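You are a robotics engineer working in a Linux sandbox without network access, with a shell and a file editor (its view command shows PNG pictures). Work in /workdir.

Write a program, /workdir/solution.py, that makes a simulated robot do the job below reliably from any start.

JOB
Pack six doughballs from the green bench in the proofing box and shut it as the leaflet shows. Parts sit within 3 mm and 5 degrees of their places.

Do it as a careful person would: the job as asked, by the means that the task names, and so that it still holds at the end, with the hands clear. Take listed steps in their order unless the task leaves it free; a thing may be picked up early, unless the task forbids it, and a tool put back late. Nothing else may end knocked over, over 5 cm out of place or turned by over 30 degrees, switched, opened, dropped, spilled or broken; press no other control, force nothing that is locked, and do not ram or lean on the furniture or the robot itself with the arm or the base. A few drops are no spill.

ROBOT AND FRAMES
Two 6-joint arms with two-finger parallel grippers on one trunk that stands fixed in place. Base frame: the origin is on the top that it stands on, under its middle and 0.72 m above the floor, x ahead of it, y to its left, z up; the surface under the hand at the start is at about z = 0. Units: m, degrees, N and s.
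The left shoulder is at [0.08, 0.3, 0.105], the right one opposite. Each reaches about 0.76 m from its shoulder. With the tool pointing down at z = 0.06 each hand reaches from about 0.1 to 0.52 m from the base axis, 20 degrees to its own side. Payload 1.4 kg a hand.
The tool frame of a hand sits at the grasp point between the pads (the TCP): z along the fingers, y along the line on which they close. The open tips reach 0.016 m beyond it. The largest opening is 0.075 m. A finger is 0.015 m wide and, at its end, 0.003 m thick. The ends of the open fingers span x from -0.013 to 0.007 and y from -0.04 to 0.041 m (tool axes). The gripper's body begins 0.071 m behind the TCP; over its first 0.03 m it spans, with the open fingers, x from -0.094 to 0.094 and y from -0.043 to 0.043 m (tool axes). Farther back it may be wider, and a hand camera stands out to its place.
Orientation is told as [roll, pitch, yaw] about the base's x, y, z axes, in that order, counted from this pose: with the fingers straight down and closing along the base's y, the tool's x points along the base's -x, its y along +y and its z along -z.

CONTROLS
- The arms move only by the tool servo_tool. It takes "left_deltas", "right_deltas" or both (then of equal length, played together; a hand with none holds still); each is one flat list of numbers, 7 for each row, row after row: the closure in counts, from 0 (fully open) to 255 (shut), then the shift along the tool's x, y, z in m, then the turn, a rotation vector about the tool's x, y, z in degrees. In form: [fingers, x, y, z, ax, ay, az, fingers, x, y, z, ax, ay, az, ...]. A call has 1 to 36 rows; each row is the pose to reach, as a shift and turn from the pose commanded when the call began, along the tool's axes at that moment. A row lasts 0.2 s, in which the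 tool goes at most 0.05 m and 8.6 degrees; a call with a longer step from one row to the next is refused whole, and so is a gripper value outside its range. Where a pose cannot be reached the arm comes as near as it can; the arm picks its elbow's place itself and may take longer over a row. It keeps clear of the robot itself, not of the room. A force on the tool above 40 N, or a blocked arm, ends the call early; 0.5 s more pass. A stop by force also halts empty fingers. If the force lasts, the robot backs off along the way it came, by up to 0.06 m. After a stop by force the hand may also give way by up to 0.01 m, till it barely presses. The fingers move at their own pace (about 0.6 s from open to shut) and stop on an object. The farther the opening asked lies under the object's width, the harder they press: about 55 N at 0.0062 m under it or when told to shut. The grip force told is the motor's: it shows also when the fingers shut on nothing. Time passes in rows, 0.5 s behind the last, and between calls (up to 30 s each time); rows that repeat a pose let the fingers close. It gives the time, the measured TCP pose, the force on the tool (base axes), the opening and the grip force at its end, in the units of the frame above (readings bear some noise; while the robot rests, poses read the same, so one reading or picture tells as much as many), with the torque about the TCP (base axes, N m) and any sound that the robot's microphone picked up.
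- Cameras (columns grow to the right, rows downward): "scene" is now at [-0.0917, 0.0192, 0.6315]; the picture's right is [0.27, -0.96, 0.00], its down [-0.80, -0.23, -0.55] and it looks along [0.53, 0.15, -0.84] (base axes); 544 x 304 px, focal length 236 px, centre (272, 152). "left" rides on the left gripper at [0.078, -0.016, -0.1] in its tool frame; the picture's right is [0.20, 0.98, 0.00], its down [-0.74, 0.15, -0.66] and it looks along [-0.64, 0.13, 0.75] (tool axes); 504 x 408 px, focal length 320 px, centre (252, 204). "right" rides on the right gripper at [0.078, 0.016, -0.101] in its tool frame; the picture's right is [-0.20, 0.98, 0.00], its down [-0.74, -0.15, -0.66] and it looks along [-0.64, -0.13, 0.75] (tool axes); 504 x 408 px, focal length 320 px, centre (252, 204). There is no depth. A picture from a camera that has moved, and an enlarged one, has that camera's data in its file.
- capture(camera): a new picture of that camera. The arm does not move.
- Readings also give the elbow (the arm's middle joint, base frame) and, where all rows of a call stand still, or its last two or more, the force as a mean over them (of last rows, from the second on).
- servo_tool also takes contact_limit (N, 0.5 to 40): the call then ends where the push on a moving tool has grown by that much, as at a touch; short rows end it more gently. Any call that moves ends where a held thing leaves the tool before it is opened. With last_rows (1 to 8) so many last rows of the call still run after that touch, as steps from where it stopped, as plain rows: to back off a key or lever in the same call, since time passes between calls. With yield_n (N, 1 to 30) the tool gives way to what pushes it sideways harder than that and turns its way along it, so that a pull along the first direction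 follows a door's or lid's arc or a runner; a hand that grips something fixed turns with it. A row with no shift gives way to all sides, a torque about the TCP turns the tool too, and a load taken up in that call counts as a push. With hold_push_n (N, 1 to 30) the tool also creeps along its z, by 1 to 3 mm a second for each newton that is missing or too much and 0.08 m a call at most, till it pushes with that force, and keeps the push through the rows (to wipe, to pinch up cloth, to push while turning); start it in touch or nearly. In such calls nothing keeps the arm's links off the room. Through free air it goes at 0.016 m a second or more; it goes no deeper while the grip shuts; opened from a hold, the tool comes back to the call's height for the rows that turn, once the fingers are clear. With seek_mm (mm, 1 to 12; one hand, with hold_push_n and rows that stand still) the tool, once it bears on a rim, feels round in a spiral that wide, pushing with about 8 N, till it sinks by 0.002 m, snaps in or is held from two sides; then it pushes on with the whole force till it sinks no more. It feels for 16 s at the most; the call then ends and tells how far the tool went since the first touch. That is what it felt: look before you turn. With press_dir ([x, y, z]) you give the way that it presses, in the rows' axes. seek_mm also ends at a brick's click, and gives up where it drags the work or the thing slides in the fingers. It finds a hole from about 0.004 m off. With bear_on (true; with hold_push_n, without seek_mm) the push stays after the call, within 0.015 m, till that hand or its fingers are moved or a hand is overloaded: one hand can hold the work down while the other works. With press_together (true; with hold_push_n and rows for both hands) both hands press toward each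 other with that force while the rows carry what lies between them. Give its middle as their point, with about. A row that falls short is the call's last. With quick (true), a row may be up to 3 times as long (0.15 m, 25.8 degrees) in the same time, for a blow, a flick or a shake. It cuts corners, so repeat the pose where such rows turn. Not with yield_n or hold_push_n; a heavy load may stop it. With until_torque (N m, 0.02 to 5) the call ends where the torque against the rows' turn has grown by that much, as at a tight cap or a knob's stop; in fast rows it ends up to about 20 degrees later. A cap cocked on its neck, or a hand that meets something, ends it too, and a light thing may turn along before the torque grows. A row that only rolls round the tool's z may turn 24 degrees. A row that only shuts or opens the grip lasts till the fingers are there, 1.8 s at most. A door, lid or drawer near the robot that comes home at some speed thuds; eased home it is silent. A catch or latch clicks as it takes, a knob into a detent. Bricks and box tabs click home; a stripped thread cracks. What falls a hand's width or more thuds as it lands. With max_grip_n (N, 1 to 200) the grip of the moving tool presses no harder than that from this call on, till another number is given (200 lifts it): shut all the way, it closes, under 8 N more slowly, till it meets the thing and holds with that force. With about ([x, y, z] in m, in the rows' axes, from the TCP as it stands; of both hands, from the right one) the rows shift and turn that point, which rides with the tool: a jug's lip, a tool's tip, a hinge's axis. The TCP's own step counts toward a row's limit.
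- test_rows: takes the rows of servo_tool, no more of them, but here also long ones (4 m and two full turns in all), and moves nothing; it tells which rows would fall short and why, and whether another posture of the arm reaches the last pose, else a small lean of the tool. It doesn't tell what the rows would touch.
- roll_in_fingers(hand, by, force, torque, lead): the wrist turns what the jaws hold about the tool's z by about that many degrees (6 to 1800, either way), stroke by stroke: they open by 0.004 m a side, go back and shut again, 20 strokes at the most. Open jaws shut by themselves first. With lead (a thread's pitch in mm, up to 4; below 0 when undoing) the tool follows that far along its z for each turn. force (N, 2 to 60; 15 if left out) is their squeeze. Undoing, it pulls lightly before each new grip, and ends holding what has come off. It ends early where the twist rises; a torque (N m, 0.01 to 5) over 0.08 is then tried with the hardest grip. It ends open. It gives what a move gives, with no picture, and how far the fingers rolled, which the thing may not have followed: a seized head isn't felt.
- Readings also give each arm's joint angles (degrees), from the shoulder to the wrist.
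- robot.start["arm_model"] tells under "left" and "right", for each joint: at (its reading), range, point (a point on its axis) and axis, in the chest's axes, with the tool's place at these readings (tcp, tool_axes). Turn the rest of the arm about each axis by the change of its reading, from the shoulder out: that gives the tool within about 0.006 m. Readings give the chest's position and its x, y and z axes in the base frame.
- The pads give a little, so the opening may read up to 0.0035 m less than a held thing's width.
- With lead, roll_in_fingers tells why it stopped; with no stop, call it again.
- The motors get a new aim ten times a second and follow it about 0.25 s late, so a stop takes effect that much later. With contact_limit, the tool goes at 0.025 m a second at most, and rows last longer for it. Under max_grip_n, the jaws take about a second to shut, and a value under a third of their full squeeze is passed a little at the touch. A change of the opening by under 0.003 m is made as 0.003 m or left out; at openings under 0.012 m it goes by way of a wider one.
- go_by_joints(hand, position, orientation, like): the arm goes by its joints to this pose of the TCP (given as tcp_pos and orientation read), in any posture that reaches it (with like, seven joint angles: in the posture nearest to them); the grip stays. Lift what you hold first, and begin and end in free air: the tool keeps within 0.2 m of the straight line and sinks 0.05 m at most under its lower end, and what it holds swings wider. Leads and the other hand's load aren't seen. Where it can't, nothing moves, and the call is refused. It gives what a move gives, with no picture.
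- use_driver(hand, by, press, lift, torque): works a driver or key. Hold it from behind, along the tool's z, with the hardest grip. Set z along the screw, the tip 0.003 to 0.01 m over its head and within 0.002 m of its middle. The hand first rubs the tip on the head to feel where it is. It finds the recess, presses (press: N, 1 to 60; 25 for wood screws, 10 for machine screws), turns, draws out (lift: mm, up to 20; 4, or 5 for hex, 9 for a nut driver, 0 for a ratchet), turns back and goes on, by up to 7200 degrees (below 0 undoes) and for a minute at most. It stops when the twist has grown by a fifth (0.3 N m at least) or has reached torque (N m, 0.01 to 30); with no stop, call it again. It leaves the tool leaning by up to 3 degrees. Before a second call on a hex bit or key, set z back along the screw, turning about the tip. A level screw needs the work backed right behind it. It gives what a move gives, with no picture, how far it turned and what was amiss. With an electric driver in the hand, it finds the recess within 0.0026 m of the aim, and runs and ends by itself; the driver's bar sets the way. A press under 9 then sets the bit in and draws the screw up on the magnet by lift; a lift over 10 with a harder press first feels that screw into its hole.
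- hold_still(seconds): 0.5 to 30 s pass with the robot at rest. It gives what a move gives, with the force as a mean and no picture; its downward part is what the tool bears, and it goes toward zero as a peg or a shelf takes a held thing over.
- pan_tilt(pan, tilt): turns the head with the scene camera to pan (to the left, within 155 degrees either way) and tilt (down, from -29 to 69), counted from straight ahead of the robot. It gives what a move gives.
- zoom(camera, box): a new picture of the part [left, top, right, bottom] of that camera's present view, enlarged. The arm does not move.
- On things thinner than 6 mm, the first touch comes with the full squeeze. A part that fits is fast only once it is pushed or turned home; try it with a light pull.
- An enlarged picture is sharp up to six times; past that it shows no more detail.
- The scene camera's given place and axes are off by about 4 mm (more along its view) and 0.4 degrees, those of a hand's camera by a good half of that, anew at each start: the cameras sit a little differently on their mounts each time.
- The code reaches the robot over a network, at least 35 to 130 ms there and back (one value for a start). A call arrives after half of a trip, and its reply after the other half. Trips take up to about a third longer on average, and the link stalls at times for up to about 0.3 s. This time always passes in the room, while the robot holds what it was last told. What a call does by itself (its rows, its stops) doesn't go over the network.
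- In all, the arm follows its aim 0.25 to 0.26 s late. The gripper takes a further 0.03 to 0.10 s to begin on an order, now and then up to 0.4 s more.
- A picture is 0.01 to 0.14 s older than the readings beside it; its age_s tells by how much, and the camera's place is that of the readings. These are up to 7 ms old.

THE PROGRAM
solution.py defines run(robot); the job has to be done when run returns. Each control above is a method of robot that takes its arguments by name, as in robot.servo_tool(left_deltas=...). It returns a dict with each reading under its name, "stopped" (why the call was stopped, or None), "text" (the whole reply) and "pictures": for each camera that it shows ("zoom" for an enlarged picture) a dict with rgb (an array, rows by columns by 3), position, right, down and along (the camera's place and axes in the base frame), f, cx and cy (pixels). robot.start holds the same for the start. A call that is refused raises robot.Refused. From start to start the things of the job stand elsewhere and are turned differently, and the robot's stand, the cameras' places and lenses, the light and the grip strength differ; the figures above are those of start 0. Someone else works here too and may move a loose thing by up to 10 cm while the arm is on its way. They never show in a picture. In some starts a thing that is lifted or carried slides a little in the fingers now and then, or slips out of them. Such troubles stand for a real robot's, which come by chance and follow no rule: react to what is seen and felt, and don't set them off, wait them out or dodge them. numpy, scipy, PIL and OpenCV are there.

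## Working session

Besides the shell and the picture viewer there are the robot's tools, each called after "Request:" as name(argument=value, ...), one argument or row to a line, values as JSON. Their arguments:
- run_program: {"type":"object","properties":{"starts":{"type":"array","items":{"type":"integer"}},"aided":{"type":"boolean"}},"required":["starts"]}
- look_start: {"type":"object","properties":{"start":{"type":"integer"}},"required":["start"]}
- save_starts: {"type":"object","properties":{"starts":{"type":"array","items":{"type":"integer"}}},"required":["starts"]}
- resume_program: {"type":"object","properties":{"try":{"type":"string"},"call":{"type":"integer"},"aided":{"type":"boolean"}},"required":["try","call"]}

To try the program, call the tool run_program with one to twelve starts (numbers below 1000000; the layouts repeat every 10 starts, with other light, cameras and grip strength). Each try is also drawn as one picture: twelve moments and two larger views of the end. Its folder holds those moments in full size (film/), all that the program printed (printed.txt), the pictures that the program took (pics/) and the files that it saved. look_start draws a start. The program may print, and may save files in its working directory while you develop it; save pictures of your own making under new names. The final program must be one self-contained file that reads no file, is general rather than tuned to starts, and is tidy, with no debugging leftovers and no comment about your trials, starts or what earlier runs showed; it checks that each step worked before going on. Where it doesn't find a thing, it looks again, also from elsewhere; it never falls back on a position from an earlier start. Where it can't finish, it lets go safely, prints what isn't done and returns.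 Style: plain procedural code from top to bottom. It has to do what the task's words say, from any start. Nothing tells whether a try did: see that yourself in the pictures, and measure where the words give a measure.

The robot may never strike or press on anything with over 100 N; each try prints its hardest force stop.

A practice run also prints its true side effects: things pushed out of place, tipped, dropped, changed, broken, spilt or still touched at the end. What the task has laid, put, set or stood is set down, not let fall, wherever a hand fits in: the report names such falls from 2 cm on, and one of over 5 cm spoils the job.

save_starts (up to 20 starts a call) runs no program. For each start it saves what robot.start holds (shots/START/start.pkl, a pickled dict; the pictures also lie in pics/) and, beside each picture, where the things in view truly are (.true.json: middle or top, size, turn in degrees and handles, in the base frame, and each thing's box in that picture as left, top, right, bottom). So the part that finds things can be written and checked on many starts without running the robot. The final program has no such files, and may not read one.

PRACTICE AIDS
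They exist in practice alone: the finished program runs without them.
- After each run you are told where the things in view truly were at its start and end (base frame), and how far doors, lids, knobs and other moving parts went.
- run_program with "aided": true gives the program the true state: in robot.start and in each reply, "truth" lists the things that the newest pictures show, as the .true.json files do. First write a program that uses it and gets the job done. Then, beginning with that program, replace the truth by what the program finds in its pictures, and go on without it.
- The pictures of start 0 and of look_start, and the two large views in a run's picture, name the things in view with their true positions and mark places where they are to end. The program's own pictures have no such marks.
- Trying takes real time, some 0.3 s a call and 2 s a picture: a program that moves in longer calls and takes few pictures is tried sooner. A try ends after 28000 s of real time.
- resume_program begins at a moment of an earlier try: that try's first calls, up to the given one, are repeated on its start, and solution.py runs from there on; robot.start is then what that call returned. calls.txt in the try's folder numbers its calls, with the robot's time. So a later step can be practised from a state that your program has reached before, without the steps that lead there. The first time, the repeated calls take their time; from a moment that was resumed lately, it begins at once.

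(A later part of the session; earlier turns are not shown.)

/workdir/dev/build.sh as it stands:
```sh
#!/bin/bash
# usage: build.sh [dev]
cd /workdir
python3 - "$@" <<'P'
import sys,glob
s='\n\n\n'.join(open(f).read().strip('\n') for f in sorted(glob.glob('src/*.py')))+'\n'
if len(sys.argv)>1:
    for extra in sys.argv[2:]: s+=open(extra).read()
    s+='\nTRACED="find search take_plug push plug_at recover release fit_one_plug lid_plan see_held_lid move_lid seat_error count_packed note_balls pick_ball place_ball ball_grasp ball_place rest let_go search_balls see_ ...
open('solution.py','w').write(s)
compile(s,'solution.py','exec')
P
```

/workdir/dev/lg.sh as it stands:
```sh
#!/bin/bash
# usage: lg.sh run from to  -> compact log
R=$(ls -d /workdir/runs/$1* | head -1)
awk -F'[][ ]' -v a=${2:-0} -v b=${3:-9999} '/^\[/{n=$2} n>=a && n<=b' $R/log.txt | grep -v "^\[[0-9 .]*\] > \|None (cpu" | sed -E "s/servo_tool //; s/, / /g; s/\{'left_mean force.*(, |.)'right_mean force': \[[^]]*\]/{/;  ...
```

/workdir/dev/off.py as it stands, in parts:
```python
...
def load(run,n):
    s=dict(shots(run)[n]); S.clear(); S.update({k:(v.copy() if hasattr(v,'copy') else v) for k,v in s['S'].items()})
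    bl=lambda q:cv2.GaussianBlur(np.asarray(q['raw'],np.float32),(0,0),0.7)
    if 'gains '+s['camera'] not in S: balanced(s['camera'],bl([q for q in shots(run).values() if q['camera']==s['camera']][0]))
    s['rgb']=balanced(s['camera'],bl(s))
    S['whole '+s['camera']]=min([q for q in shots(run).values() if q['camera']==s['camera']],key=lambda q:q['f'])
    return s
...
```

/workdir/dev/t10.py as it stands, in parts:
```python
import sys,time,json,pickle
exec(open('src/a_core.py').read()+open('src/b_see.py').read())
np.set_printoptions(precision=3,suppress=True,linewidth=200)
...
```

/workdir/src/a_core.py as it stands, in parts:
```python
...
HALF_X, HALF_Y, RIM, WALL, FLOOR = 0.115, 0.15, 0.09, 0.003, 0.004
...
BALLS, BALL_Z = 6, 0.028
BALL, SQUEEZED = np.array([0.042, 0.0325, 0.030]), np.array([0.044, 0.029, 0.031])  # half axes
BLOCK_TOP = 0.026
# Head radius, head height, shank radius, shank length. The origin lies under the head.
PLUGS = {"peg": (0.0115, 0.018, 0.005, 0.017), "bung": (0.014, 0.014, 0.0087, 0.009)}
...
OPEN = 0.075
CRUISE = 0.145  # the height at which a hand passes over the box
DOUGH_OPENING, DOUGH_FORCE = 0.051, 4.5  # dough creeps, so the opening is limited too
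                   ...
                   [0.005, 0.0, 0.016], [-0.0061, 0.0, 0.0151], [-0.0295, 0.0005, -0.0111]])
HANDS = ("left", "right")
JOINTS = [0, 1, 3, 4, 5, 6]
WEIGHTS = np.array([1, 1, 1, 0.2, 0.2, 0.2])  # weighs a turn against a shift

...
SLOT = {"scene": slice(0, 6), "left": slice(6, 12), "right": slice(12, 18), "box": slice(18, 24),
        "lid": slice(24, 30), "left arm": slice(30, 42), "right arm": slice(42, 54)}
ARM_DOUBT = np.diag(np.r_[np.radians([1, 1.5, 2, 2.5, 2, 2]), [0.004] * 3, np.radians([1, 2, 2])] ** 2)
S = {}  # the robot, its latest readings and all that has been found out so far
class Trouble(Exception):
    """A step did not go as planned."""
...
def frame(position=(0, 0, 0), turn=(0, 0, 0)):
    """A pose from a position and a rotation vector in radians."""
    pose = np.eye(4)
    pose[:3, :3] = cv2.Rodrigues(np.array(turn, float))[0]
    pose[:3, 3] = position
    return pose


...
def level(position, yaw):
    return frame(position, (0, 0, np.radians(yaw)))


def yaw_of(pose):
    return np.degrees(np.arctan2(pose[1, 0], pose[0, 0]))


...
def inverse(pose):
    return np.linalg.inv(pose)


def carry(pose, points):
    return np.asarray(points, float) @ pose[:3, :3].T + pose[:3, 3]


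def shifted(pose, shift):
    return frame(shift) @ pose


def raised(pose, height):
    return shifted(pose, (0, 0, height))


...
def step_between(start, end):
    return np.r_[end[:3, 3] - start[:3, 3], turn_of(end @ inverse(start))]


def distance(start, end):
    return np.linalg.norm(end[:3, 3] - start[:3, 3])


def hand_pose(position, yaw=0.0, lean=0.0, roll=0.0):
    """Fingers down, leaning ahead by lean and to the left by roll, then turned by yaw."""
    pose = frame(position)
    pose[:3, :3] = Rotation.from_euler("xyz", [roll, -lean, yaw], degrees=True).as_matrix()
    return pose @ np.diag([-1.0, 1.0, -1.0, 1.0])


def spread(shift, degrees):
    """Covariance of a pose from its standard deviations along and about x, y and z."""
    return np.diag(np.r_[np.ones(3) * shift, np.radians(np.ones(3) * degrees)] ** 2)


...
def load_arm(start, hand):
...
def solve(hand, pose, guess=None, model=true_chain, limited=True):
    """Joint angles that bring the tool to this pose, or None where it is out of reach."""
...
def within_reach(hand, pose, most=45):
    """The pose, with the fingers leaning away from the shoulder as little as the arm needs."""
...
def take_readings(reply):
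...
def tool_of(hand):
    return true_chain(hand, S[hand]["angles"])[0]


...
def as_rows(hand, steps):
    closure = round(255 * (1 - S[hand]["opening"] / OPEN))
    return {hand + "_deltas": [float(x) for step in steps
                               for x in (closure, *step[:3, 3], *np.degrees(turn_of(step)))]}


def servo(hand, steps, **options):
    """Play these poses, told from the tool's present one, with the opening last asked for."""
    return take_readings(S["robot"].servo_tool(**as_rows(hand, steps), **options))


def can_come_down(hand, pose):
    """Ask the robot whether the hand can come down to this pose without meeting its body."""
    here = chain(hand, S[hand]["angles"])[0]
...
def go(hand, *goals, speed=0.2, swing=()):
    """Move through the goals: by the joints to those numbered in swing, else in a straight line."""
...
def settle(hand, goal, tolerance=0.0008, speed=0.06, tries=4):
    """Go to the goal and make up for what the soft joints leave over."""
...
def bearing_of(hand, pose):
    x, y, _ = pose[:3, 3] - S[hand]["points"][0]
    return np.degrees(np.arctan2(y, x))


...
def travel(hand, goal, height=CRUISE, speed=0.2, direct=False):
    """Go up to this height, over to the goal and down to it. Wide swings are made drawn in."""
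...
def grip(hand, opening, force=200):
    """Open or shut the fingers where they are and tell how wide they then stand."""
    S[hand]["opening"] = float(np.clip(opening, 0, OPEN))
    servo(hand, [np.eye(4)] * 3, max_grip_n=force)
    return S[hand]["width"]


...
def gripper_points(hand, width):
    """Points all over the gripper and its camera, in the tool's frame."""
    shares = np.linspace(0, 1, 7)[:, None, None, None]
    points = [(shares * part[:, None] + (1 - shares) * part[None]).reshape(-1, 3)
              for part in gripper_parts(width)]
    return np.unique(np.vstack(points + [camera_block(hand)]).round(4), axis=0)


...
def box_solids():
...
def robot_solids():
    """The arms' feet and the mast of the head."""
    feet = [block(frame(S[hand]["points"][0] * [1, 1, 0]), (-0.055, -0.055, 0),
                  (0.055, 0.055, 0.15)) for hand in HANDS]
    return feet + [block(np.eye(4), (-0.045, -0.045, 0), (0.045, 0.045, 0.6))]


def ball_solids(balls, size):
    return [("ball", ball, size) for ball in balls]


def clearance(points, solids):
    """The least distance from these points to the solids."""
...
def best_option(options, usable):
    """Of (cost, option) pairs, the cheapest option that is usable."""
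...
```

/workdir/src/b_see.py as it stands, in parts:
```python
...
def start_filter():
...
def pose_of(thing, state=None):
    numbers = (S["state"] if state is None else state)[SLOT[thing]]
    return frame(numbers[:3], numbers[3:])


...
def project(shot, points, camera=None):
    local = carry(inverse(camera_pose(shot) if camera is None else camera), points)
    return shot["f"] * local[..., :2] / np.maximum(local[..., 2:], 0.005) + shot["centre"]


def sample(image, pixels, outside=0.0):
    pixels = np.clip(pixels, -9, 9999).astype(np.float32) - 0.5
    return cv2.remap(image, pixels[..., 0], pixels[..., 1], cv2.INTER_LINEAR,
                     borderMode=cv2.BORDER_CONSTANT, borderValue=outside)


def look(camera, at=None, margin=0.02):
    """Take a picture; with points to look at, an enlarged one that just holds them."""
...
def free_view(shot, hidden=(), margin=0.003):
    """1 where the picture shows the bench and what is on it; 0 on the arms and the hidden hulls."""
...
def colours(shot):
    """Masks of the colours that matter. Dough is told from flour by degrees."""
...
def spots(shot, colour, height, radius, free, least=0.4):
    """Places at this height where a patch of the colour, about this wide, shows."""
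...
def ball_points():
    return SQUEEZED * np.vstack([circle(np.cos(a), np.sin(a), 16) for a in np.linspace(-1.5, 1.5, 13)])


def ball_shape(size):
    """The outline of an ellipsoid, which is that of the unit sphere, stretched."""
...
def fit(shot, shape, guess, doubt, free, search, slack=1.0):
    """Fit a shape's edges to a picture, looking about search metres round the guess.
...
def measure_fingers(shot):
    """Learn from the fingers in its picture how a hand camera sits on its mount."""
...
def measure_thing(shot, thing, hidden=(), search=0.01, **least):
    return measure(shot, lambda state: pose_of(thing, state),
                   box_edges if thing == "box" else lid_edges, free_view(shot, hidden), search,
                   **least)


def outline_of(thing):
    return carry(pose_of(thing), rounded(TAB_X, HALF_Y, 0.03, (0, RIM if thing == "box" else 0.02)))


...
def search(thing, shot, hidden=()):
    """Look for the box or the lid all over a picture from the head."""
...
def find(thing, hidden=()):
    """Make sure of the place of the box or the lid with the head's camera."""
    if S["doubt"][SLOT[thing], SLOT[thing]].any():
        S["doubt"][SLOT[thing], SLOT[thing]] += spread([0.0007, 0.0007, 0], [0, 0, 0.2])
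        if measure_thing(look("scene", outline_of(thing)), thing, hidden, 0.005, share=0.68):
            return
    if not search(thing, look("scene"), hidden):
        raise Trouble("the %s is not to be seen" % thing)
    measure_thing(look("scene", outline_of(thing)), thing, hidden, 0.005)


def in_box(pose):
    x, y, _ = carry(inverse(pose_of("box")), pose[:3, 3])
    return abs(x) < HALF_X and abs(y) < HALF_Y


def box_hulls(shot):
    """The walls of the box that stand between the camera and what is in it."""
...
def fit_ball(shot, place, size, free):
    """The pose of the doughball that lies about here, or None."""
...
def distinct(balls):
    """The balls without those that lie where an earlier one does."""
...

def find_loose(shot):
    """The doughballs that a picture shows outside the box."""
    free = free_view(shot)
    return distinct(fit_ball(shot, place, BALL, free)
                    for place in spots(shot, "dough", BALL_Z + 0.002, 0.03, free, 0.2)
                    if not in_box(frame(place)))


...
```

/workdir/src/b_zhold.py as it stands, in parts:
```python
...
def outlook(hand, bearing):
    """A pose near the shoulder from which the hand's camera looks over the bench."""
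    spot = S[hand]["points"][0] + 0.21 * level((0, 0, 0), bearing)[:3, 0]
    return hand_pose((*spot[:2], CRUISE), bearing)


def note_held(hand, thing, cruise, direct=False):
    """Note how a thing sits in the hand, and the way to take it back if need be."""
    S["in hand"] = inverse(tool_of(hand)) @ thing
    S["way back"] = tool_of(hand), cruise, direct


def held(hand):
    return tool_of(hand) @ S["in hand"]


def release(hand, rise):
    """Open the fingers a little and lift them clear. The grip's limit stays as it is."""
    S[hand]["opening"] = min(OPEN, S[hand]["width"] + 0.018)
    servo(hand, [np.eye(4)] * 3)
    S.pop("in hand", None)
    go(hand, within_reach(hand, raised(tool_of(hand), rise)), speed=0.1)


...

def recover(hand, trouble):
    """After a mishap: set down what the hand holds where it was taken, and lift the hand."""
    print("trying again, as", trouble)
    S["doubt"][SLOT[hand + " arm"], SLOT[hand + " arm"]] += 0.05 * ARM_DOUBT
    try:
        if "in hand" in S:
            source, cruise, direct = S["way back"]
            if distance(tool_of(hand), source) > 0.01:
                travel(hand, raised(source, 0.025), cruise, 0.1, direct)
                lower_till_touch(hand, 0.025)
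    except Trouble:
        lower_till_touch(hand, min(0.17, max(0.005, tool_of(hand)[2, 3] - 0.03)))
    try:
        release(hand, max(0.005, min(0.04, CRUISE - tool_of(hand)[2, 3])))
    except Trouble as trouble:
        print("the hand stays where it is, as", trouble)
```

```bash
cd /workdir && python3 - <<'E'
s=open('src/b_see.py').read()
i=s.index('def find_loose(')
s=s[:i]+'''def ball_spots(shot, free, packed):
    """Where the colour of dough shows, either in the box or out of it."""
    return [place for place in spots(shot, "dough", BALL_Z + 0.002 + FLOOR * packed, 0.03, free, 0.2)
            if in_box(frame(place)) == packed]


def find_balls(shot, packed=False):
    """The doughballs whose outlines a picture shows, either in the box or out of it."""
    free = free_view(shot, box_hulls(shot) if packed else ())
    return distinct(fit_ball(shot, place, SQUEEZED if packed else BALL, free)
                    for place in ball_spots(shot, free, packed))
'''
s=s.replace('''    if not search(thing, look("scene"), hidden):
        raise Trouble("the %s is not to be seen" % thing)
    measure_thing(look("scene", outline_of(thing)), thing, hidden, 0.005)
''','''    for pan in (PAN - 30, PAN + 30, PAN):
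        if search(thing, look("scene"), hidden):
            measure_thing(look("scene", outline_of(thing)), thing, hidden, 0.005)
            return
        take_readings(S["robot"].pan_tilt(pan=pan, tilt=TILT))
    look("scene")
    raise Trouble("the %s is not to be seen" % thing)
''')
open('src/b_see.py','w').write(s)

s=open('src/a_core.py').read()
s=s.replace('''    return take_readings(S["robot"].servo_tool(**as_rows(hand, steps), **options))
''','''    try:
        return take_readings(S["robot"].servo_tool(**as_rows(hand, steps), **options))
    except S["robot"].Refused as refusal:
        raise Trouble("a move was refused: %s" % refusal)
''')
s=s.replace('''BLOCK_TOP = 0.026
''','''PLACES = np.array([(x, y) for x in (0.048, -0.052) for y in (-0.08, 0, 0.08)])  # on the box's floor
BLOCK_TOP = 0.026
''')
s=s.replace('''HANDS = ("left", "right")
''','''HANDS = ("left", "right")
PAN, TILT = 12, 55  # the head looks at the middle of the bench
''')
open('src/a_core.py','w').write(s)
E
cat > src/c_dough.py <<'E'
# ---------------------------------------------------------------- the doughballs

def note_balls(shot):
    """Bring the list of loose doughballs up to date with a picture; gives those that it shows."""
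    seen = find_balls(shot)
    S["loose"] = distinct(seen + S["loose"])
    return seen


def packed_balls():
    return [pose_of("box") @ ball for ball in S["packed"]]


def forget_ball(ball):
    S["loose"] = [other for other in S["loose"] if distance(other, ball) > 0.048]
    S["packed"] = [other for other in S["packed"] if distance(pose_of("box") @ other, ball) > 0.03]


def search_balls():
    """Swing the left hand across the bench till its camera or the head's shows a loose doughball."""
    for bearing in (75, 20, -15, -50, 110):
        travel("left", outlook("left", bearing))
        for ball in find_balls(look("scene")):
            note_balls(look("scene", ball[None, :3, 3], 0.08))
        note_balls(look("left"))
        if S["loose"]:
            break


def count_packed():
    """Look into the box with the head's camera. Against its blue, their colour is proof of balls."""
    find("box")
    shot, box = S["last scene"], pose_of("box")
    places = ball_spots(shot, free_view(shot, box_hulls(shot)), True)
    balls = distinct(find_balls(shot, True) + [level(place, yaw_of(box)) for place in places])
    S["packed"] = [inverse(box) @ ball for ball in balls]
    return len(balls)


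def strays():
    """The balls in the box that take the room of two, as they may after a fall."""
    return [pose_of("box") @ ball for ball in S["packed"]
            if np.linalg.norm(PLACES - ball[:2, 3], axis=1).min() > 0.035 or abs(ball[1, 0]) > 0.8]


def resting(ball):
    """The ball's pose with the height that it has on the bench or in the box."""
    return level((*ball[:2, 3], BALL_Z + FLOOR * in_box(ball)), yaw_of(ball))


def ball_grasp(ball):
    """A grasp across the ball's waist that keeps the hand off all else."""
    others = [other for other in S["loose"] + packed_balls() if distance(other, ball) > 0.045]
    solids = box_solids() + robot_solids() + ball_solids(others, BALL)
    points, options = gripper_points("left", OPEN), []
    ahead = (yaw_of(ball) - bearing_of("left", ball) + 90) % 180 - 90 + bearing_of("left", ball)
    for turn in (0, -10, 10, -20, 20, 180, 170, 190, 160, 200):
        for lean in (0, 10, -10, 20, 30, 40):
            for roll in (0, -12, 12, -24, 24):
                pose = hand_pose(resting(ball)[:3, 3] + (0, 0, 0.001 + abs(roll) / 5000),
                                 ahead + turn, lean, roll)
                room = clearance(carry(pose, points), solids)
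                if room > 0.001:
                    options.append((abs(np.sin(np.radians(turn))) * 6 + (turn > 90) + abs(lean) / 15
                                    + abs(roll) / 6 + 300 * max(0, 0.01 - room), pose))
    grasp = best_option(options, lambda pose: solve("left", pose) is not None)
    if grasp is None:
        forget_ball(ball)
        raise Trouble("a doughball lies where the hand can't take it")
    return grasp


def pick_ball(ball):
    """Take up a doughball, with a last look from just above it."""
    packed, grasp = in_box(ball), ball_grasp(ball)
    for _ in range(4):
        hover, expected = raised(grasp, 0.064), ball
        near = distance(tool_of("left"), hover) < 0.04
        travel("left", hover, hover[2, 3] if near else CRUISE)
        forget_ball(expected)
        seen = find_balls(look("left"), True) if packed else note_balls(look("left"))
        ball = min(seen, key=lambda other: distance(other, expected), default=None)
        if ball is None or packed and distance(ball, expected) > 0.025:
            raise Trouble("a doughball is not where it was")
        grasp = ball_grasp(ball)
        if np.linalg.norm(step_between(hover, raised(grasp, 0.064)) * (1, 1, 1, 0, 0, 0.04)) < 0.016:
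            break
    else:
        raise Trouble("a doughball's place stays in doubt")
    forget_ball(ball)
    settle("left", raised(grasp, 0.05), 0.0015)
    settle("left", grasp, 0.002)
    grip("left", DOUGH_OPENING, DOUGH_FORCE)
    servo("left", [np.eye(4)] * 6)
    note_held("left", resting(ball), CRUISE)


def see_ball_in_hand(shot):
    """Tells whether the left hand still holds its doughball, and notes how it sits."""
    patch = project(shot, carry(held("left"), 0.4 * ball_points()))
    if sample(np.float32(colours(shot)["dough"]), patch[None]).mean() < 0.35:
        return False
    result = fit(shot, ball_shape(SQUEEZED), held("left"), spread([0.006, 0.004, 0.01], 12),
                 free_view(shot), 0.015, 4)
    if result["share"] > 0.6:
        S["in hand"] = inverse(tool_of("left")) @ result["pose"]
    return result["share"] > 0.6 or S["reply"]["left_gripper_force"] > 0.6


def ball_place():
    """A free place on the box's floor, as the pose of the hand that holds the ball there."""
    box, solids = pose_of("box"), box_solids() + ball_solids(packed_balls(), SQUEEZED)
    points = np.vstack([gripper_points("left", DOUGH_OPENING + 0.017),
                        carry(S["in hand"], ball_points())])
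    near = np.mgrid[-3:4, -3:4].reshape(2, -1).T * 0.007
    anywhere = np.mgrid[-16:1, 0:23].reshape(2, -1).T * 0.01
    ways = [(place, near, 0, least) for least in (0.003, -0.002) for place in PLACES]
    ways += [((0.08, -0.11), anywhere, yaw, least) for least in (0, -0.005) for yaw in (0, -90)]
    for place, shifts, yaw, least in ways:
        options = []
        for shift in shifts:
            middle = carry(box, (*(place + shift), FLOOR + BALL_Z + 0.005))
            for lean in (0, 10, 20) if clearance(middle[None], solids) > 0.022 else ():
                pose = hand_pose(middle, yaw_of(box) + yaw, lean)
                pose = shifted(pose, middle - carry(pose, S["in hand"][:3, 3]))
                room = clearance(carry(pose, points), solids)
                if room > least:
                    options.append((40 * np.linalg.norm(shift) + lean / 100
                                    + 400 * max(0, 0.007 - room), pose))
        pose = best_option(options, lambda pose: solve("left", pose) is not None)
        if pose is not None:
            return pose
    raise Trouble("the hand finds no room in the box")


def place_ball():
    """Set the doughball down in the box, with a last look from just above it."""
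    place = ball_place()
    for _ in range(4):
        hover = raised(place, CRUISE - place[2, 3])
        travel("left", hover)
        shot = look("left")
        if not see_ball_in_hand(shot):
            del S["in hand"]
            raise Trouble("a doughball slipped from the fingers")
        hidden = [carry(held("left"), 1.1 * ball_points())]
        find("box", hidden)
        measure_thing(shot, "box", hidden, count=40)
        place = ball_place()
        if np.linalg.norm(step_between(hover, place) * (1, 1, 0, 0, 0, 0.04)) < 0.02:
            break
    else:
        raise Trouble("the box's place stays in doubt")
    go("left", within_reach("left", raised(place, 0.085)), raised(place, 0.008), speed=0.12)
    settle("left", place, 0.002, 0.04)
    release("left", CRUISE - place[2, 3])


def pack_dough():
    """Go on until the box shows six balls. One that lies in the way there is taken up again."""
    tidyings = 0
    for _ in range(BALLS + 12):
        try:
            S["left"]["opening"] = OPEN
            travel("left", outlook("left", 45))
            packed = count_packed()
            note_balls(look("left"))
            if packed >= BALLS and not S["loose"]:
                return
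            if not S["loose"]:
                search_balls()
            if not S["loose"]:
                break
            if strays() and tidyings < 3:
                tidyings += 1
                pick_ball(strays()[0])
            else:
                pick_ball(min(S["loose"], key=lambda ball: distance(ball, pose_of("box"))))
            place_ball()
        except Trouble as trouble:
            recover("left", trouble)
    travel("left", outlook("left", 45))
    if count_packed() < BALLS:
        raise Trouble("only %d doughballs show in the box" % len(S["packed"]))
E
cat > src/z_run.py <<'E'
# ---------------------------------------------------------------- the job

def set_up(robot):
    """Load the arms' models and learn how the hand cameras sit."""
    S.clear()
    S.update(robot=robot, loose=[], packed=[], fitted=[])
    for hand in HANDS:
        load_arm(robot.start, hand)
    start_filter()
    take_readings(robot.pan_tilt(pan=PAN, tilt=TILT))
    for hand in HANDS:
        measure_fingers(look(hand))


def survey_box():
    """Find the box and tie the left arm's readings to it. The arm makes way if it hides the box."""
    for bearing in (45, 90, 0):
        try:
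            find("box")
            measure_thing(look("left"), "box", search=0.02)
            travel("left", hand_pose(carry(pose_of("box"), (-0.08, 0, CRUISE + 0.005)), 0, 10))
            find("box")
            if measure_thing(look("left"), "box", search=0.015):
                return
        except Trouble as trouble:
            print("trying again, as", trouble)
        travel("left", outlook("left", bearing))
    raise Trouble("the box's place stays in doubt")


def run(robot):
    set_up(robot)
    steps = [("finding the box", survey_box), ("packing the doughballs", pack_dough),
             ("shutting the lid", fit_lid), ("fitting the pegs", fit_pegs),
             ("fitting the bung", fit_bung)]
    for i, (_, step) in enumerate(steps):
        try:
            step()
        except Exception as trouble:
            if "in hand" in S:
                let_go(S["holder"])
            print("Not done: %s (%s)." % (", ".join(name for name, _ in steps[i:]), trouble))
            return
    print("Done: six doughballs are in the box; lid, pegs and bung are home.")
E
python3 - <<'E'
s=open('/workdir/src/b_zhold.py').read()
s=s.replace('''    S["way back"] = tool_of(hand), cruise, direct
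''','''    S["holder"], S["way back"] = hand, (tool_of(hand), cruise, direct)
''')
s=s.replace('''def recover(hand, trouble):
    """After a mishap: set down what the hand holds where it was taken, and lift the hand."""
    print("trying again, as", trouble)
    S["doubt"][SLOT[hand + " arm"], SLOT[hand + " arm"]] += 0.05 * ARM_DOUBT
''','''def let_go(hand):
    """Set down what the hand holds where it was taken, and lift the hand."""
''')
s=s.rstrip('\n')+'''


def recover(hand, trouble):
    """Get ready for a new try after a mishap, trusting the arm's readings a little less."""
    print("trying again, as", trouble)
    S["doubt"][SLOT[hand + " arm"], SLOT[hand + " arm"]] += 0.05 * ARM_DOUBT
    let_go(hand)
'''
open('/workdir/src/b_zhold.py','w').write(s)
s=open('/workdir/dev/dbg.py').read()
s+='''
_print = print
def print(*a, **k):
    _print(*a, **k)
    if 'file' not in k:
        _print('[%d 0] PRINT' % _N[0], *a, file=_LOG, flush=True)
        if str(a[0]).startswith('Not done'): _print(traceback.format_exc(), file=_LOG, flush=True)
'''
open('/workdir/dev/dbg.py','w').write(s)
E
dev/build.sh dev
```

```text
(no output)
```

Request:
run_program(
  starts=[15,16,17,18,19,20],
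)

```text
start 15: the program ran to its end; ended at 382 s after 308 calls; force stops 0; side effects: none; picture: runs/017_start15/film.png
truly, at the start (base frame, m): doughball middle [0.307, 0.624, 0.028]; proofing box top [0.4, 0.17, 0.004], turned -90.0 degrees; doughball middle [0.209, 0.512, 0.028]; doughball middle [0.209, 0.624, 0.028]; doughball middle [0.307, 0.398, 0.028]; proofing box middle [0.4, 0.17, 0.045], turned -90.0 degrees; proofing box lid middle [0.387, -0.216, 0.019], turned -69.0 degrees; vent bung middle [0.158, 0.064, 0.029], turned 166.0 degrees; locking peg middle [0.189, 0.19, 0.027], turned 166.0 degrees; locking peg middle [0.173, 0.127, 0.027], turned 166.0 degrees; red towel middle [0.299, -0.548, 0.022], its own corners [[0.256, -0.653, 0.026], [0.387, -0.613, 0.003], [0.309, -0.586, 0.06], [0.2, -0.44, 0.003]], 19% lying open; proofing leaflet middle [0.564, 0.54, 0.133], turned -90.0 degrees; peg block middle [0.173, 0.127, 0.013], turned 166.0 degrees; filler stopper middle [0.475, -0.535, -0.158], turned 180.0 degrees; basil pot middle [0.575, -0.54, -0.122], turned -90.0 degrees
truly, at the end (base frame, m): doughball middle [0.454, 0.089, 0.032]; proofing box middle [0.4, 0.17, 0.045], turned -90.0 degrees; proofing box lid middle [0.401, 0.17, 0.101], turned -90.0 degrees; vent bung middle [0.401, 0.085, 0.102], turned -158.0 degrees; locking peg middle [0.267, 0.17, 0.095], turned 154.0 degrees; locking peg middle [0.533, 0.17, 0.095], turned -163.0 degrees; red towel middle [0.299, -0.548, 0.022], its own corners [[0.256, -0.653, 0.026], [0.387, -0.613, 0.003], [0.309, -0.586, 0.06], [0.2, -0.44, 0.003]], 19% lying open; peg block middle [0.177, 0.132, 0.013], turned 166.0 degrees; proofing leaflet middle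 [0.564, 0.54, 0.133], turned -90.0 degrees; fire grate middle [0.243, 0.852, 0.018], turned 0.0 degrees
trying again, as a doughball slipped from the fingers
trying again, as a doughball lies where the hand can't take it
trying again, as a doughball lies where the hand can't take it
trying again, as a doughball lies where the hand can't take it
trying again, as a doughball slipped from the fingers
trying again, as a doughball slipped from the fingers
Done: six doughballs are in the box; lid, pegs and bung are home.

start 16: the program ran to its end; ended at 336 s after 273 calls; force stops 0; side effects: none; picture: runs/017_start16/film.png
truly, at the start (base frame, m): proofing box top [0.395, 0.167, 0.004], turned -91.0 degrees; doughball middle [0.307, 0.624, 0.028]; doughball middle [0.209, 0.624, 0.028]; doughball middle [0.307, 0.398, 0.028]; doughball middle [0.209, 0.512, 0.028]; proofing box middle [0.395, 0.167, 0.045], turned -91.0 degrees; proofing box lid middle [0.342, -0.166, 0.019], turned -88.0 degrees; vent bung middle [0.14, 0.088, 0.029], turned 161.0 degrees; locking peg middle [0.182, 0.21, 0.027], turned 161.0 degrees; locking peg middle [0.161, 0.149, 0.027], turned 161.0 degrees; red towel middle [0.299, -0.548, 0.022], its own corners [[0.256, -0.653, 0.026], [0.387, -0.613, 0.003], [0.309, -0.586, 0.06], [0.2, -0.44, 0.003]], 19% lying open; peg block middle [0.161, 0.149, 0.013], turned 161.0 degrees; proofing leaflet middle [0.574, 0.543, 0.133], turned -90.0 degrees; filler stopper middle [0.475, -0.535, -0.158], turned 180.0 degrees; basil pot middle [0.575, -0.54, -0.122], turned -90.0 degrees
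truly, at the end (base frame, m): doughball middle [0.45, 0.088, 0.032]; proofing box middle [0.395, 0.167, 0.045], turned -91.0 degrees; proofing box lid middle [0.396, 0.167, 0.101], turned -91.0 degrees; vent bung middle [0.394, 0.082, 0.102], turned -165.0 degrees; locking peg middle [0.262, 0.17, 0.095], turned 133.0 degrees; locking peg middle [0.528, 0.165, 0.095], turned -180.0 degrees; red towel middle [0.299, -0.548, 0.022], its own corners [[0.256, -0.653, 0.026], [0.387, -0.613, 0.003], [0.309, -0.586, 0.06], [0.2, -0.44, 0.003]], 19% lying open; peg block middle [0.162, 0.152, 0.013], turned 161.0 degrees; proofing leaflet middle [0.574, 0.543, 0.133], turned -90.0 degrees; fire grate middle [0.243, 0.852, 0.018], turned 0.0 degrees
Done: six doughballs are in the box; lid, pegs and bung are home.

start 17: the program ran to its end; ended at 277 s after 228 calls; force stops 0; side effects: none; picture: runs/017_start17/film.png
truly, at the start (base frame, m): proofing box top [0.428, 0.163, 0.004], turned -91.0 degrees; doughball middle [0.209, 0.512, 0.028]; doughball middle [0.307, 0.624, 0.028]; doughball middle [0.307, 0.398, 0.028]; doughball middle [0.209, 0.624, 0.028]; proofing box middle [0.428, 0.163, 0.045], turned -91.0 degrees; proofing box lid middle [0.348, -0.217, 0.019], turned -95.0 degrees; vent bung middle [0.163, 0.093, 0.029], turned 150.0 degrees; locking peg middle [0.229, 0.206, 0.027], turned 150.0 degrees; locking peg middle [0.196, 0.149, 0.027], turned 150.0 degrees; peg block middle [0.196, 0.149, 0.013], turned 150.0 degrees; proofing leaflet middle [0.564, 0.54, 0.133], turned -90.0 degrees; red towel middle [0.299, -0.548, 0.022], its own corners [[0.256, -0.653, 0.026], [0.387, -0.613, 0.003], [0.309, -0.586, 0.06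], [0.2, -0.44, 0.003]], 19% lying open; filler stopper middle [0.475, -0.535, -0.158], turned 180.0 degrees; basil pot middle [0.575, -0.54, -0.122], turned -90.0 degrees
truly, at the end (base frame, m): doughball middle [0.481, 0.081, 0.032]; doughball middle [0.484, 0.164, 0.032]; doughball middle [0.322, 0.347, 0.028]; doughball middle [0.484, 0.241, 0.033]; doughball middle [0.376, 0.086, 0.032]; doughball middle [0.393, 0.18, 0.031]; proofing box middle [0.428, 0.163, 0.045], turned -91.0 degrees; proofing box lid middle [0.348, -0.217, 0.019], turned -95.0 degrees; vent bung middle [0.163, 0.093, 0.029], turned 150.0 degrees; locking peg middle [0.229, 0.206, 0.027], turned 150.0 degrees; locking peg middle [0.196, 0.149, 0.027], turned 150.0 degrees; red towel middle [0.299, -0.548, 0.022], its own corners [[0.256, -0.653, 0.026], [0.387, -0.613, 0.003], [0.309, -0.586, 0.06], [0.2, -0.44, 0.003]], 19% lying open; peg block middle [0.196, 0.149, 0.013], turned 150.0 degrees; proofing leaflet middle [0.564, 0.54, 0.133], turned -90.0 degrees; filler stopper middle [0.475, -0.535, -0.158], turned 180.0 degrees; basil pot middle [0.575, -0.54, -0.122], turned -90.0 degrees
trying again, as a doughball slipped from the fingers
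trying again, as a doughball slipped from the fingers
trying again, as a doughball lies where the hand can't take it
trying again, as a doughball lies where the hand can't take it
trying again, as a doughball lies where the hand can't take it
trying again, as a doughball lies where the hand can't take it
trying again, as a doughball lies where the hand can't take it
trying again, as a doughball lies where the hand can't take it
trying again, as a doughball lies where the hand can't take it
trying again, as a doughball lies where the hand can't take it
trying again, as a doughball lies where the hand can't take it
trying again, as a doughball lies where the hand can't take it
trying again, as a doughball lies where the hand can't take it
trying again, as a doughball lies where the hand can't take it
Not done: packing the doughballs, shutting the lid, fitting the pegs, fitting the bung (only 5 doughballs show in the box).

start 18: the program ran to its end; ended at 388 s after 315 calls; force stops 0; side effects: none; picture: runs/017_start18/film.png
truly, at the start (base frame, m): proofing box top [0.404, 0.164, 0.004], turned -88.0 degrees; doughball middle [0.209, 0.512, 0.028]; doughball middle [0.307, 0.398, 0.028]; doughball middle [0.209, 0.624, 0.028]; doughball middle [0.307, 0.624, 0.028]; proofing box middle [0.404, 0.164, 0.045], turned -88.0 degrees; proofing box lid middle [0.312, -0.168, 0.019], turned -88.0 degrees; vent bung middle [0.197, 0.051, 0.029], turned -166.0 degrees; locking peg middle [0.165, 0.177, 0.027], turned -166.0 degrees; locking peg middle [0.181, 0.114, 0.027], turned -166.0 degrees; red towel middle [0.299, -0.548, 0.022], its own corners [[0.256, -0.653, 0.026], [0.387, -0.613, 0.003], [0.309, -0.586, 0.06], [0.2, -0.44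, 0.003]], 19% lying open; proofing leaflet middle [0.564, 0.54, 0.133], turned -90.0 degrees; peg block middle [0.181, 0.114, 0.013], turned -166.0 degrees; filler stopper middle [0.475, -0.535, -0.158], turned 180.0 degrees; basil pot middle [0.575, -0.54, -0.122], turned -90.0 degrees
truly, at the end (base frame, m): doughball middle [0.463, 0.085, 0.032]; proofing box middle [0.404, 0.164, 0.045], turned -88.0 degrees; proofing box lid middle [0.405, 0.163, 0.101], turned -88.0 degrees; vent bung middle [0.408, 0.078, 0.102], turned -140.0 degrees; locking peg middle [0.272, 0.159, 0.095], turned -176.0 degrees; locking peg middle [0.537, 0.168, 0.095], turned -120.0 degrees; red towel middle [0.299, -0.548, 0.022], its own corners [[0.256, -0.653, 0.026], [0.387, -0.613, 0.003], [0.309, -0.586, 0.06], [0.2, -0.44, 0.003]], 19% lying open; peg block middle [0.184, 0.112, 0.013], turned -168.0 degrees; proofing leaflet middle [0.564, 0.54, 0.133], turned -90.0 degrees; fire grate middle [0.243, 0.852, 0.018], turned 0.0 degrees
trying again, as the box is not to be seen
Done: six doughballs are in the box; lid, pegs and bung are home.

start 19: the program ran to its end; ended at 372 s after 298 calls; force stops 0; side effects: none; picture: runs/017_start19/film.png
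truly, at the start (base frame, m): proofing box top [0.415, 0.159, 0.004], turned -87.0 degrees; doughball middle [0.307, 0.624, 0.028]; doughball middle [0.209, 0.399, 0.028]; doughball middle [0.307, 0.398, 0.028]; doughball middle [0.209, 0.624, 0.028]; doughball middle [0.209, 0.512, 0.028]; proofing box middle [0.415, 0.159, 0.045], turned -87.0 degrees; proofing box lid middle [0.425, -0.214, 0.019], turned -78.0 degrees; vent bung middle [0.182, 0.123, 0.029], turned 171.0 degrees; locking peg middle [0.202, 0.252, 0.027], turned 171.0 degrees; locking peg middle [0.192, 0.187, 0.027], turned 171.0 degrees; peg block middle [0.192, 0.187, 0.013], turned 171.0 degrees; red towel middle [0.299, -0.548, 0.022], its own corners [[0.256, -0.653, 0.026], [0.387, -0.613, 0.003], [0.309, -0.586, 0.06], [0.2, -0.44, 0.003]], 19% lying open; proofing leaflet middle [0.564, 0.54, 0.133], turned -90.0 degrees
truly, at the end (base frame, m): proofing box middle [0.415, 0.159, 0.045], turned -87.0 degrees; proofing box lid middle [0.414, 0.159, 0.101], turned -87.0 degrees; vent bung middle [0.419, 0.074, 0.102], turned -159.0 degrees; locking peg middle [0.547, 0.166, 0.095], turned 148.0 degrees; locking peg middle [0.282, 0.152, 0.095], turned 159.0 degrees; red towel middle [0.299, -0.548, 0.022], its own corners [[0.256, -0.653, 0.026], [0.387, -0.613, 0.003], [0.309, -0.586, 0.06], [0.2, -0.44, 0.003]], 19% lying open; peg block middle [0.196, 0.186, 0.013], turned 171.0 degrees; proofing leaflet middle [0.564, 0.54, 0.133], turned -90.0 degrees
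trying again, as a doughball slipped from the fingers
trying again, as a doughball slipped from the fingers
trying again, as the lid slipped from the fingers
Done: six doughballs are in the box; lid, pegs and bung are home.

start 20: the program ran to its end; ended at 348 s after 281 calls; force stops 0; side effects: none; picture: runs/017_start20/film.png
truly, at the start (base frame, m): doughball middle [0.209, 0.512, 0.028]; proofing box top [0.41, 0.16, 0.004], turned -93.0 degrees; doughball middle [0.307, 0.624, 0.028]; doughball middle [0.307, 0.398, 0.028]; doughball middle [0.209, 0.624, 0.028]; proofing box middle [0.41, 0.16, 0.045], turned -93.0 degrees; proofing box lid middle [0.355, -0.183, 0.019], turned -87.0 degrees; vent bung middle [0.129, 0.093, 0.029], turned 161.0 degrees; locking peg middle [0.173, 0.215, 0.027], turned 161.0 degrees; locking peg middle [0.151, 0.154, 0.027], turned 161.0 degrees; red towel middle [0.299, -0.548, 0.022], its own corners [[0.256, -0.653, 0.026], [0.387, -0.613, 0.003], [0.309, -0.586, 0.06], [0.2, -0.44, 0.003]], 19% lying open; proofing leaflet middle [0.564, 0.54, 0.133], turned -90.0 degrees; peg block middle [0.151, 0.154, 0.013], turned 161.0 degrees
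truly, at the end (base frame, m): doughball middle [0.463, 0.078, 0.032]; proofing box middle [0.41, 0.16, 0.045], turned -93.0 degrees; proofing box lid middle [0.41, 0.16, 0.101], turned -93.0 degrees; vent bung middle [0.406, 0.075, 0.102], turned -161.0 degrees; locking peg middle [0.277, 0.167, 0.095], turned 134.0 degrees; locking peg middle [0.543, 0.154, 0.095], turned 177.0 degrees; red towel middle [0.299, -0.548, 0.022], its own corners [[0.256, -0.653, 0.026], [0.387, -0.613, 0.003], [0.309, -0.586, 0.06], [0.2, -0.44, 0.003]], 19% lying open; peg block middle [0.155, 0.155, 0.013], turned 160.0 degrees; proofing leaflet middle [0.564, 0.54, 0.133], turned -90.0 degrees; fire grate middle [0.243, 0.852, 0.018], turned 0.0 degrees
trying again, as the lid slipped from the fingers
Done: six doughballs are in the box; lid, pegs and bung are home.
```

```bash
cd /workdir && for r in 017_start15 017_start17 017_start19 017_start20; do echo == $r; W=150 dev/lg.sh $r 0 190 | grep -A2 "max_grip_n': 4.5\|slipped" | grep -v "fit \|ball_place\|ball_grasp\|^--\|pick_ball\|recover\|left 3 \[\|left 1 \[\|PRINT\|max_grip" | sed -E 's/\[-?[0-9.]+ -?[0-9.]+ -?[0-9.]+\] F/F/; s/stopped in row//; s/\(left hand.*//' | cut -c1-100; done
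```

```text
== 017_start15
[18 16.4] left 6 [.3077 .3895 .0277] F [-.6 .2 -.5] w .0512 1.5  6 
[36 46.7] left 6 [.2121 .3876 .0276] F [.0 .2 -.3] w .0484 4.7  6 
[38 54.4] < place_ball RAISED Trouble('a doughball slipped from the fingers')
[64 81.0] left 6 [.3096 .5037 .0274] F [1.7 1.0 .9] w .0484 4.3  6 
[81 109.9] left 6 [.2121 .5013 .0271] F [.5 -.8 .4] w .0487 4.3  6 
[106 143.7] left 6 [.3102 .6166 .0274] F [-.7 -.7 .8] w .0484 4.1  6 
[108 152.0] < place_ball RAISED Trouble('a doughball slipped from the fingers')
[119 166.2] left 6 [.3001 .3865 .0275] F [.4 1.0 .9] w .0493 3.1 {}
[135 192.5] left 6 [.2136 .615 .0288] F [-1.6 -1.5 1.4] w .0484 4.5  6 
[137 200.2] < place_ball RAISED Trouble('a doughball slipped from the fingers')
[148 215.2] left 6 [.1856 .5507 .0273] F [.4 .0 .0] w .0493 2.8 {}
== 017_start17
[18 15.8] left 6 [.3094 .4014 .0277] F [.2 -.2 1.2] w .0486 4.3  6 
[36 45.3] left 6 [.2097 .399 .0286] F [.9 .5 1.0] w .0486 4.6  6 
[53 73.2] left 6 [.3077 .5144 .0296] F [.4 .9 .9] w .0483 4.1  6 
[55 81.2] < place_ball RAISED Trouble('a doughball slipped from the fingers')
[67 97.0] left 6 [.2094 .514 .0296] F [-.3 .1 .9] w .0486 4.2  6 
[86 126.9] left 6 [.3066 .6307 .0282] F [-.4 .1 -.1] w .0516 1.4  6 
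[104 158.1] left 6 [.2076 .6303 .0276] F [-.8 .7 1.3] w .0486 4.7  6 
[106 166.6] < place_ball RAISED Trouble('a doughball slipped from the fingers')
== 017_start19
[19 17.0] left 6 [.3042 .3909 .0268] F [-.8 -.8 .3] w .0484 3.9  6 
[21 25.0] < place_ball RAISED Trouble('a doughball slipped from the fingers')
[32 40.3] left 6 [.2086 .3868 .0265] F [1.2 .4 .1] w .0512 2.6  6 
[49 69.0] left 6 [.3084 .4997 .0269] F [1.1 1.2 .6] w .0484 4.5  6 
[51 77.1] < place_ball RAISED Trouble('a doughball slipped from the fingers')
[64 97.1] left 6 [.259 .4605 .0281] F [-.4 .0 .9] w .0487 4.5  5 
[81 124.0] left 6 [.2099 .4965 .0279] F [-.2 -.7 1.8] w .0484 4.1  6 
[99 153.2] left 6 [.3099 .6106 .0272] F [.4 .9 .9] w .0485 4.4  6 
[115 182.3] left 6 [.2136 .609 .0272] F [-.6 .3 .6] w .0487 4.1  6 
[145 221.6] < see_held_lid RAISED Trouble('the lid slipped from the fingers')
[145 221.6] < move_lid RAISED Trouble('the lid slipped from the fingers')
[146 221.6] right 3 [.3886 .136 .1626] F [-1.9 -1.7 -1.8] w .018 .1 {}
[147 223.0] right 1 [.3893 .1369 .1699] F [-.8 -.4 .2] w .018 .2 
== 017_start20
[18 16.2] left 6 [.3082 .3872 .0272] F [.3 .0 1.3] w .0484 4.3  6 
[36 45.0] left 6 [.2121 .3838 .0283] F [-.4 -.5 .1] w .0482 4.4  6 
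[52 72.1] left 6 [.3113 .4987 .0279] F [.4 -.6 1.2] w .0484 4.2  6 
[68 99.9] left 6 [.2159 .4946 .0283] F [.5 .5 .5] w .0508 2.8  1 
[87 129.2] left 6 [.3122 .6091 .0281] F [.3 .2 1.2] w .0504 3.1 {}
[103 158.1] left 6 [.2161 .6065 .0269] F [.3 -.2 .3] w .0506 2.9 {}
[132 195.5] < see_held_lid RAISED Trouble('the lid slipped from the fingers')
[132 195.5] < move_lid RAISED Trouble('the lid slipped from the fingers')
[133 195.5] right 3 [.3869 .1307 .1527] F [-1.0 -2.8 -.7] w .018 .0 {}
[134 196.8] right 1 [.387 .1312 .158] F [-2.8 -5.0 -2.0] w .018 .0 
```

```bash
cd /workdir && sed -n 50,57p runs/017_start17/calls.txt | cut -c1-260; W=200 dev/lg.sh 017_start17 51 55 | grep -v "fit " | cut -c1-200; for r in 017_start16 017_start18; do echo == $r; W=150 dev/lg.sh $r 0 190 | grep -A3 "max_grip_n': 4.5" | grep -v "fit \|ball_place\|ball_grasp\|^--\|pick_ball\|recover" | sed -E 's/\[-?[0-9.]+ -?[0-9.]+ -?[0-9.]+\] \[.*\] F \[[^]]*\]//; s/stopped in row//; s/\(left hand.*//' | cut -c1-100 | paste - - ; done
```

```text
50 69.0 s servo_tool
51 70.8 s servo_tool
52 73.2 s servo_tool
53 74.8 s servo_tool
54 81.2 s servo_tool
55 81.2 s capture
56 82.6 s servo_tool
57 83.4 s servo_tool
[51 69.0] left 6 [.3071 .514 .0286] [-1.8 -.8 89.6] F [-1.6 -1.2 .7] w .0751 .0 
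[52 70.8] left 3 {'max_grip_n': 4.5} [.3073 .5144 .029] [-1.7 -.8 89.8] F [-.2 .5 1.2] w .0518 3.2 {}
[53 73.2] left 6 [.3077 .5144 .0296] [-1.7 -.8 89.8] F [.4 .9 .9] w .0483 4.1 stopped in row 6 (left hand): the held thing left the tool { 'stopped in row 6 (left hand)': 'the held thing left the tool
[53 74.8] < ball_place (.4778 .2422 .0390 yaw 178.8 tilt 170.0) 
[54 74.8] left 28 [.4798 .2396 .1479] [-1.6 -11.7 1.0] F [-5.0 .9 -2.5] w .0491 .0 
[55 81.2] < see_ball_in_hand False 
[55 81.2] < place_ball RAISED Trouble('a doughball slipped from the fingers')
[55 0] PRINT trying again as a doughball slipped from the fingers
== 017_start16
[18 14.6] left 3 {'max_grip_n': 4.5}  w .0519 3.1 {}	[19 17.0] left 6  w .0484 4.7  6 
[20 18.8] left 27  w .0493 1.5 	[36 43.6] left 3 {'max_grip_n': 4.5}  w .051 3.8  3 
[37 46.4] left 6  w .0505 2.5 {}	[38 48.2] left 26  w .0505 1.6 
[53 71.7] left 3 {'max_grip_n': 4.5}  w .0528 2.7 {}	[54 74.1] left 6  w .0496 4.7  3 
[55 75.0] left 28  w .0493 2.3 	[71 100.1] left 3 {'max_grip_n': 4.5}  w .0516 3.6 {}
[72 102.7] left 6  w .0484 5.1  6 	[73 104.5] left 25  w .0493 1.8 
[91 131.2] left 3 {'max_grip_n': 4.5}  w .0516 3.3 {}	[92 133.6] left 6  w .0481 4.5  6 
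[93 135.4] left 29  w .0493 2.0 	[108 160.0] left 3 {'max_grip_n': 4.5}  w .0505 4.2  3 
[109 162.9] left 6  w .0502 3.0 {}	[110 164.7] left 27  w .0502 1.7 
== 017_start18
[17 14.3] left 3 {'max_grip_n': 4.5}  w .0516 3.1 {}	[18 16.9] left 6  w .0482 4.5  6 
[19 18.9] left 27  w .0494 1.5 	[35 45.2] left 3 {'max_grip_n': 4.5}  w .0516 3.5 {}
[36 47.8] left 6  w .0482 4.6  6 	[37 49.5] left 26  w .0493 1.7 
[52 74.2] left 3 {'max_grip_n': 4.5}  w .0516 3.4 {}	[53 76.7] left 6  w .0509 2.1  6 
[54 78.5] left 27  w .0508 2.0 	[68 102.2] left 3 {'max_grip_n': 4.5}  w .0514 3.8 {}
[69 105.1] left 6  w .0512 2.3 {}	[70 106.9] left 25  w .0511 2.4 
[88 135.1] left 3 {'max_grip_n': 4.5}  w .0496 5.1  3 	[89 137.9] left 6  w .0493 3.1 {}
[90 139.7] left 28  w .0491 2.5 	[107 166.6] left 3 {'max_grip_n': 4.5}  w .0518 3.4 {}
[108 169.2] left 6  w .0484 4.5  6 	[109 170.6] left 26  w .0491 1.6 
```

```bash
cd /workdir && cat > dev/x3.py <<'E'

def restore(robot, run, n):
    import glob
    shots = pickle.load(open(glob.glob('/workdir/runs/%s*/shots.pkl' % run)[0], 'rb'))
    S.clear(); S.update([s for s in shots if s['n'] <= n][-1]['S']); S.update(robot=robot, loose=[], packed=[], fitted=[])
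    take_readings(robot.start)

def run(robot):
    restore(robot, '017_start17', 53)
    S['left']['opening'] = 0.051
    def tell():
        r = robot.capture(camera='left')
        t = tool_of('left')
        b = [x for x in r.get('truth', []) if x['name'] == 'doughball']
        b = min(b, key=lambda x: np.linalg.norm(np.array(x.get('middle', x.get('centre'))) - t[:3, 3])) if b else None
        print(S['reply']['clock'], S['left']['width'], S['reply']['left_gripper_force'], t[:3, 3], b and b.get('middle', b.get('centre')), b and b.get('size'), S['reply']['stopped'])
    tell()
    for i in range(3):
        go('left', raised(tool_of('left'), 0.04)); tell()
    for i in range(6):
        take_readings(robot.hold_still(seconds=1)); tell()
    hover = hand_pose((.4778, .2422, CRUISE), -1.2, 10)
    travel('left', hover); tell()
E
dev/build.sh dev dev/x3.py
```

```text
(no output)
```

Request:
resume_program(
  try="017_start17",
  call=53,
  aided=true,
)

```text
start 17: the program ran to its end; ended at 93 s after 21 calls; force stops 0; side effects: fresh is still touched; picture: runs/018_start17/film.png
truly, at the start (base frame, m): proofing box top [0.428, 0.163, 0.004], turned -91.0 degrees; doughball middle [0.209, 0.512, 0.028]; doughball middle [0.307, 0.624, 0.028]; doughball middle [0.307, 0.398, 0.028]; doughball middle [0.209, 0.624, 0.028]; proofing box middle [0.428, 0.163, 0.045], turned -91.0 degrees; proofing box lid middle [0.348, -0.217, 0.019], turned -95.0 degrees; vent bung middle [0.163, 0.093, 0.029], turned 150.0 degrees; locking peg middle [0.229, 0.206, 0.027], turned 150.0 degrees; locking peg middle [0.196, 0.149, 0.027], turned 150.0 degrees; peg block middle [0.196, 0.149, 0.013], turned 150.0 degrees; proofing leaflet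 middle [0.564, 0.54, 0.133], turned -90.0 degrees; red towel middle [0.299, -0.548, 0.022], its own corners [[0.256, -0.653, 0.026], [0.387, -0.613, 0.003], [0.309, -0.586, 0.06], [0.2, -0.44, 0.003]], 19% lying open; filler stopper middle [0.475, -0.535, -0.158], turned 180.0 degrees; basil pot middle [0.575, -0.54, -0.122], turned -90.0 degrees
truly, at the end (base frame, m): doughball middle [0.481, 0.081, 0.032]; proofing box top [0.428, 0.163, 0.004], turned -91.0 degrees; doughball middle [0.484, 0.164, 0.032]; doughball middle [0.479, 0.24, 0.138]; doughball middle [0.307, 0.624, 0.028]; doughball middle [0.209, 0.512, 0.028]; doughball middle [0.209, 0.624, 0.028]; proofing box middle [0.428, 0.163, 0.045], turned -91.0 degrees; proofing box lid middle [0.348, -0.217, 0.019], turned -95.0 degrees; vent bung middle [0.163, 0.093, 0.029], turned 150.0 degrees; locking peg middle [0.229, 0.206, 0.027], turned 150.0 degrees; locking peg middle [0.196, 0.149, 0.027], turned 150.0 degrees; red towel middle [0.299, -0.548, 0.022], its own corners [[0.256, -0.653, 0.026], [0.387, -0.613, 0.003], [0.309, -0.586, 0.06], [0.2, -0.44, 0.003]], 19% lying open; proofing leaflet middle [0.564, 0.54, 0.133], turned -90.0 degrees; peg block middle [0.196, 0.149, 0.013], turned 150.0 degrees; filler stopper middle [0.475, -0.535, -0.158], turned 180.0 degrees
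74.8 0.0483 4.6 [0.3076 0.5057 0.03  ] [0.308, 0.51, 0.029] None stopped in row 6 (left hand): the held thing left the tool; the commanded pose is now the measured one
75.9 0.0489 2.9 [0.3062 0.5055 0.0657] [0.308, 0.511, 0.062] None None
76.9 0.0494 2.2 [0.3068 0.5061 0.108 ] [0.309, 0.513, 0.102] None None
77.9 0.0494 2.3 [0.3076 0.5064 0.1506] [0.31, 0.513, 0.145] None None
79.5 0.0494 2.3 [0.3078 0.5061 0.1509] [0.31, 0.513, 0.145] None None
81.1 0.0494 2.2 [0.3078 0.5062 0.151 ] [0.31, 0.513, 0.145] None None
82.7 0.0494 2.4 [0.3079 0.5062 0.151 ] [0.31, 0.514, 0.145] None None
84.3 0.0494 1.8 [0.3079 0.5062 0.151 ] [0.31, 0.514, 0.145] None None
85.8 0.0494 2.0 [0.3079 0.5063 0.151 ] [0.31, 0.514, 0.145] None None
87.4 0.0494 1.9 [0.3079 0.5063 0.151 ] [0.31, 0.514, 0.145] None None
93.1 0.0494 2.4 [0.4761 0.2392 0.1427] [0.479, 0.24, 0.138] None None
```

```bash
cd /workdir && python3 - <<'E'
s=open('dev/x3.py').read()
i=s.index("    for i in range(3):")
s=s[:i]+'''    global servo
    _servo = servo
    def servo(hand, steps, **o):
        # the same rows in pieces
        base = np.eye(4)
        for k in range(0, len(steps), PIECE):
            r = _servo(hand, [inverse(base) @ x for x in steps[k:k + PIECE]], **o); base = steps[min(k + PIECE, len(steps)) - 1]
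            tell()
        return r
    travel('left', hand_pose((.4778, .2422, CRUISE), -1.2, 10))
PIECE = 36
'''
open('dev/x3.py','w').write(s)
E
dev/build.sh dev dev/x3.py
```

```text
(no output)
```

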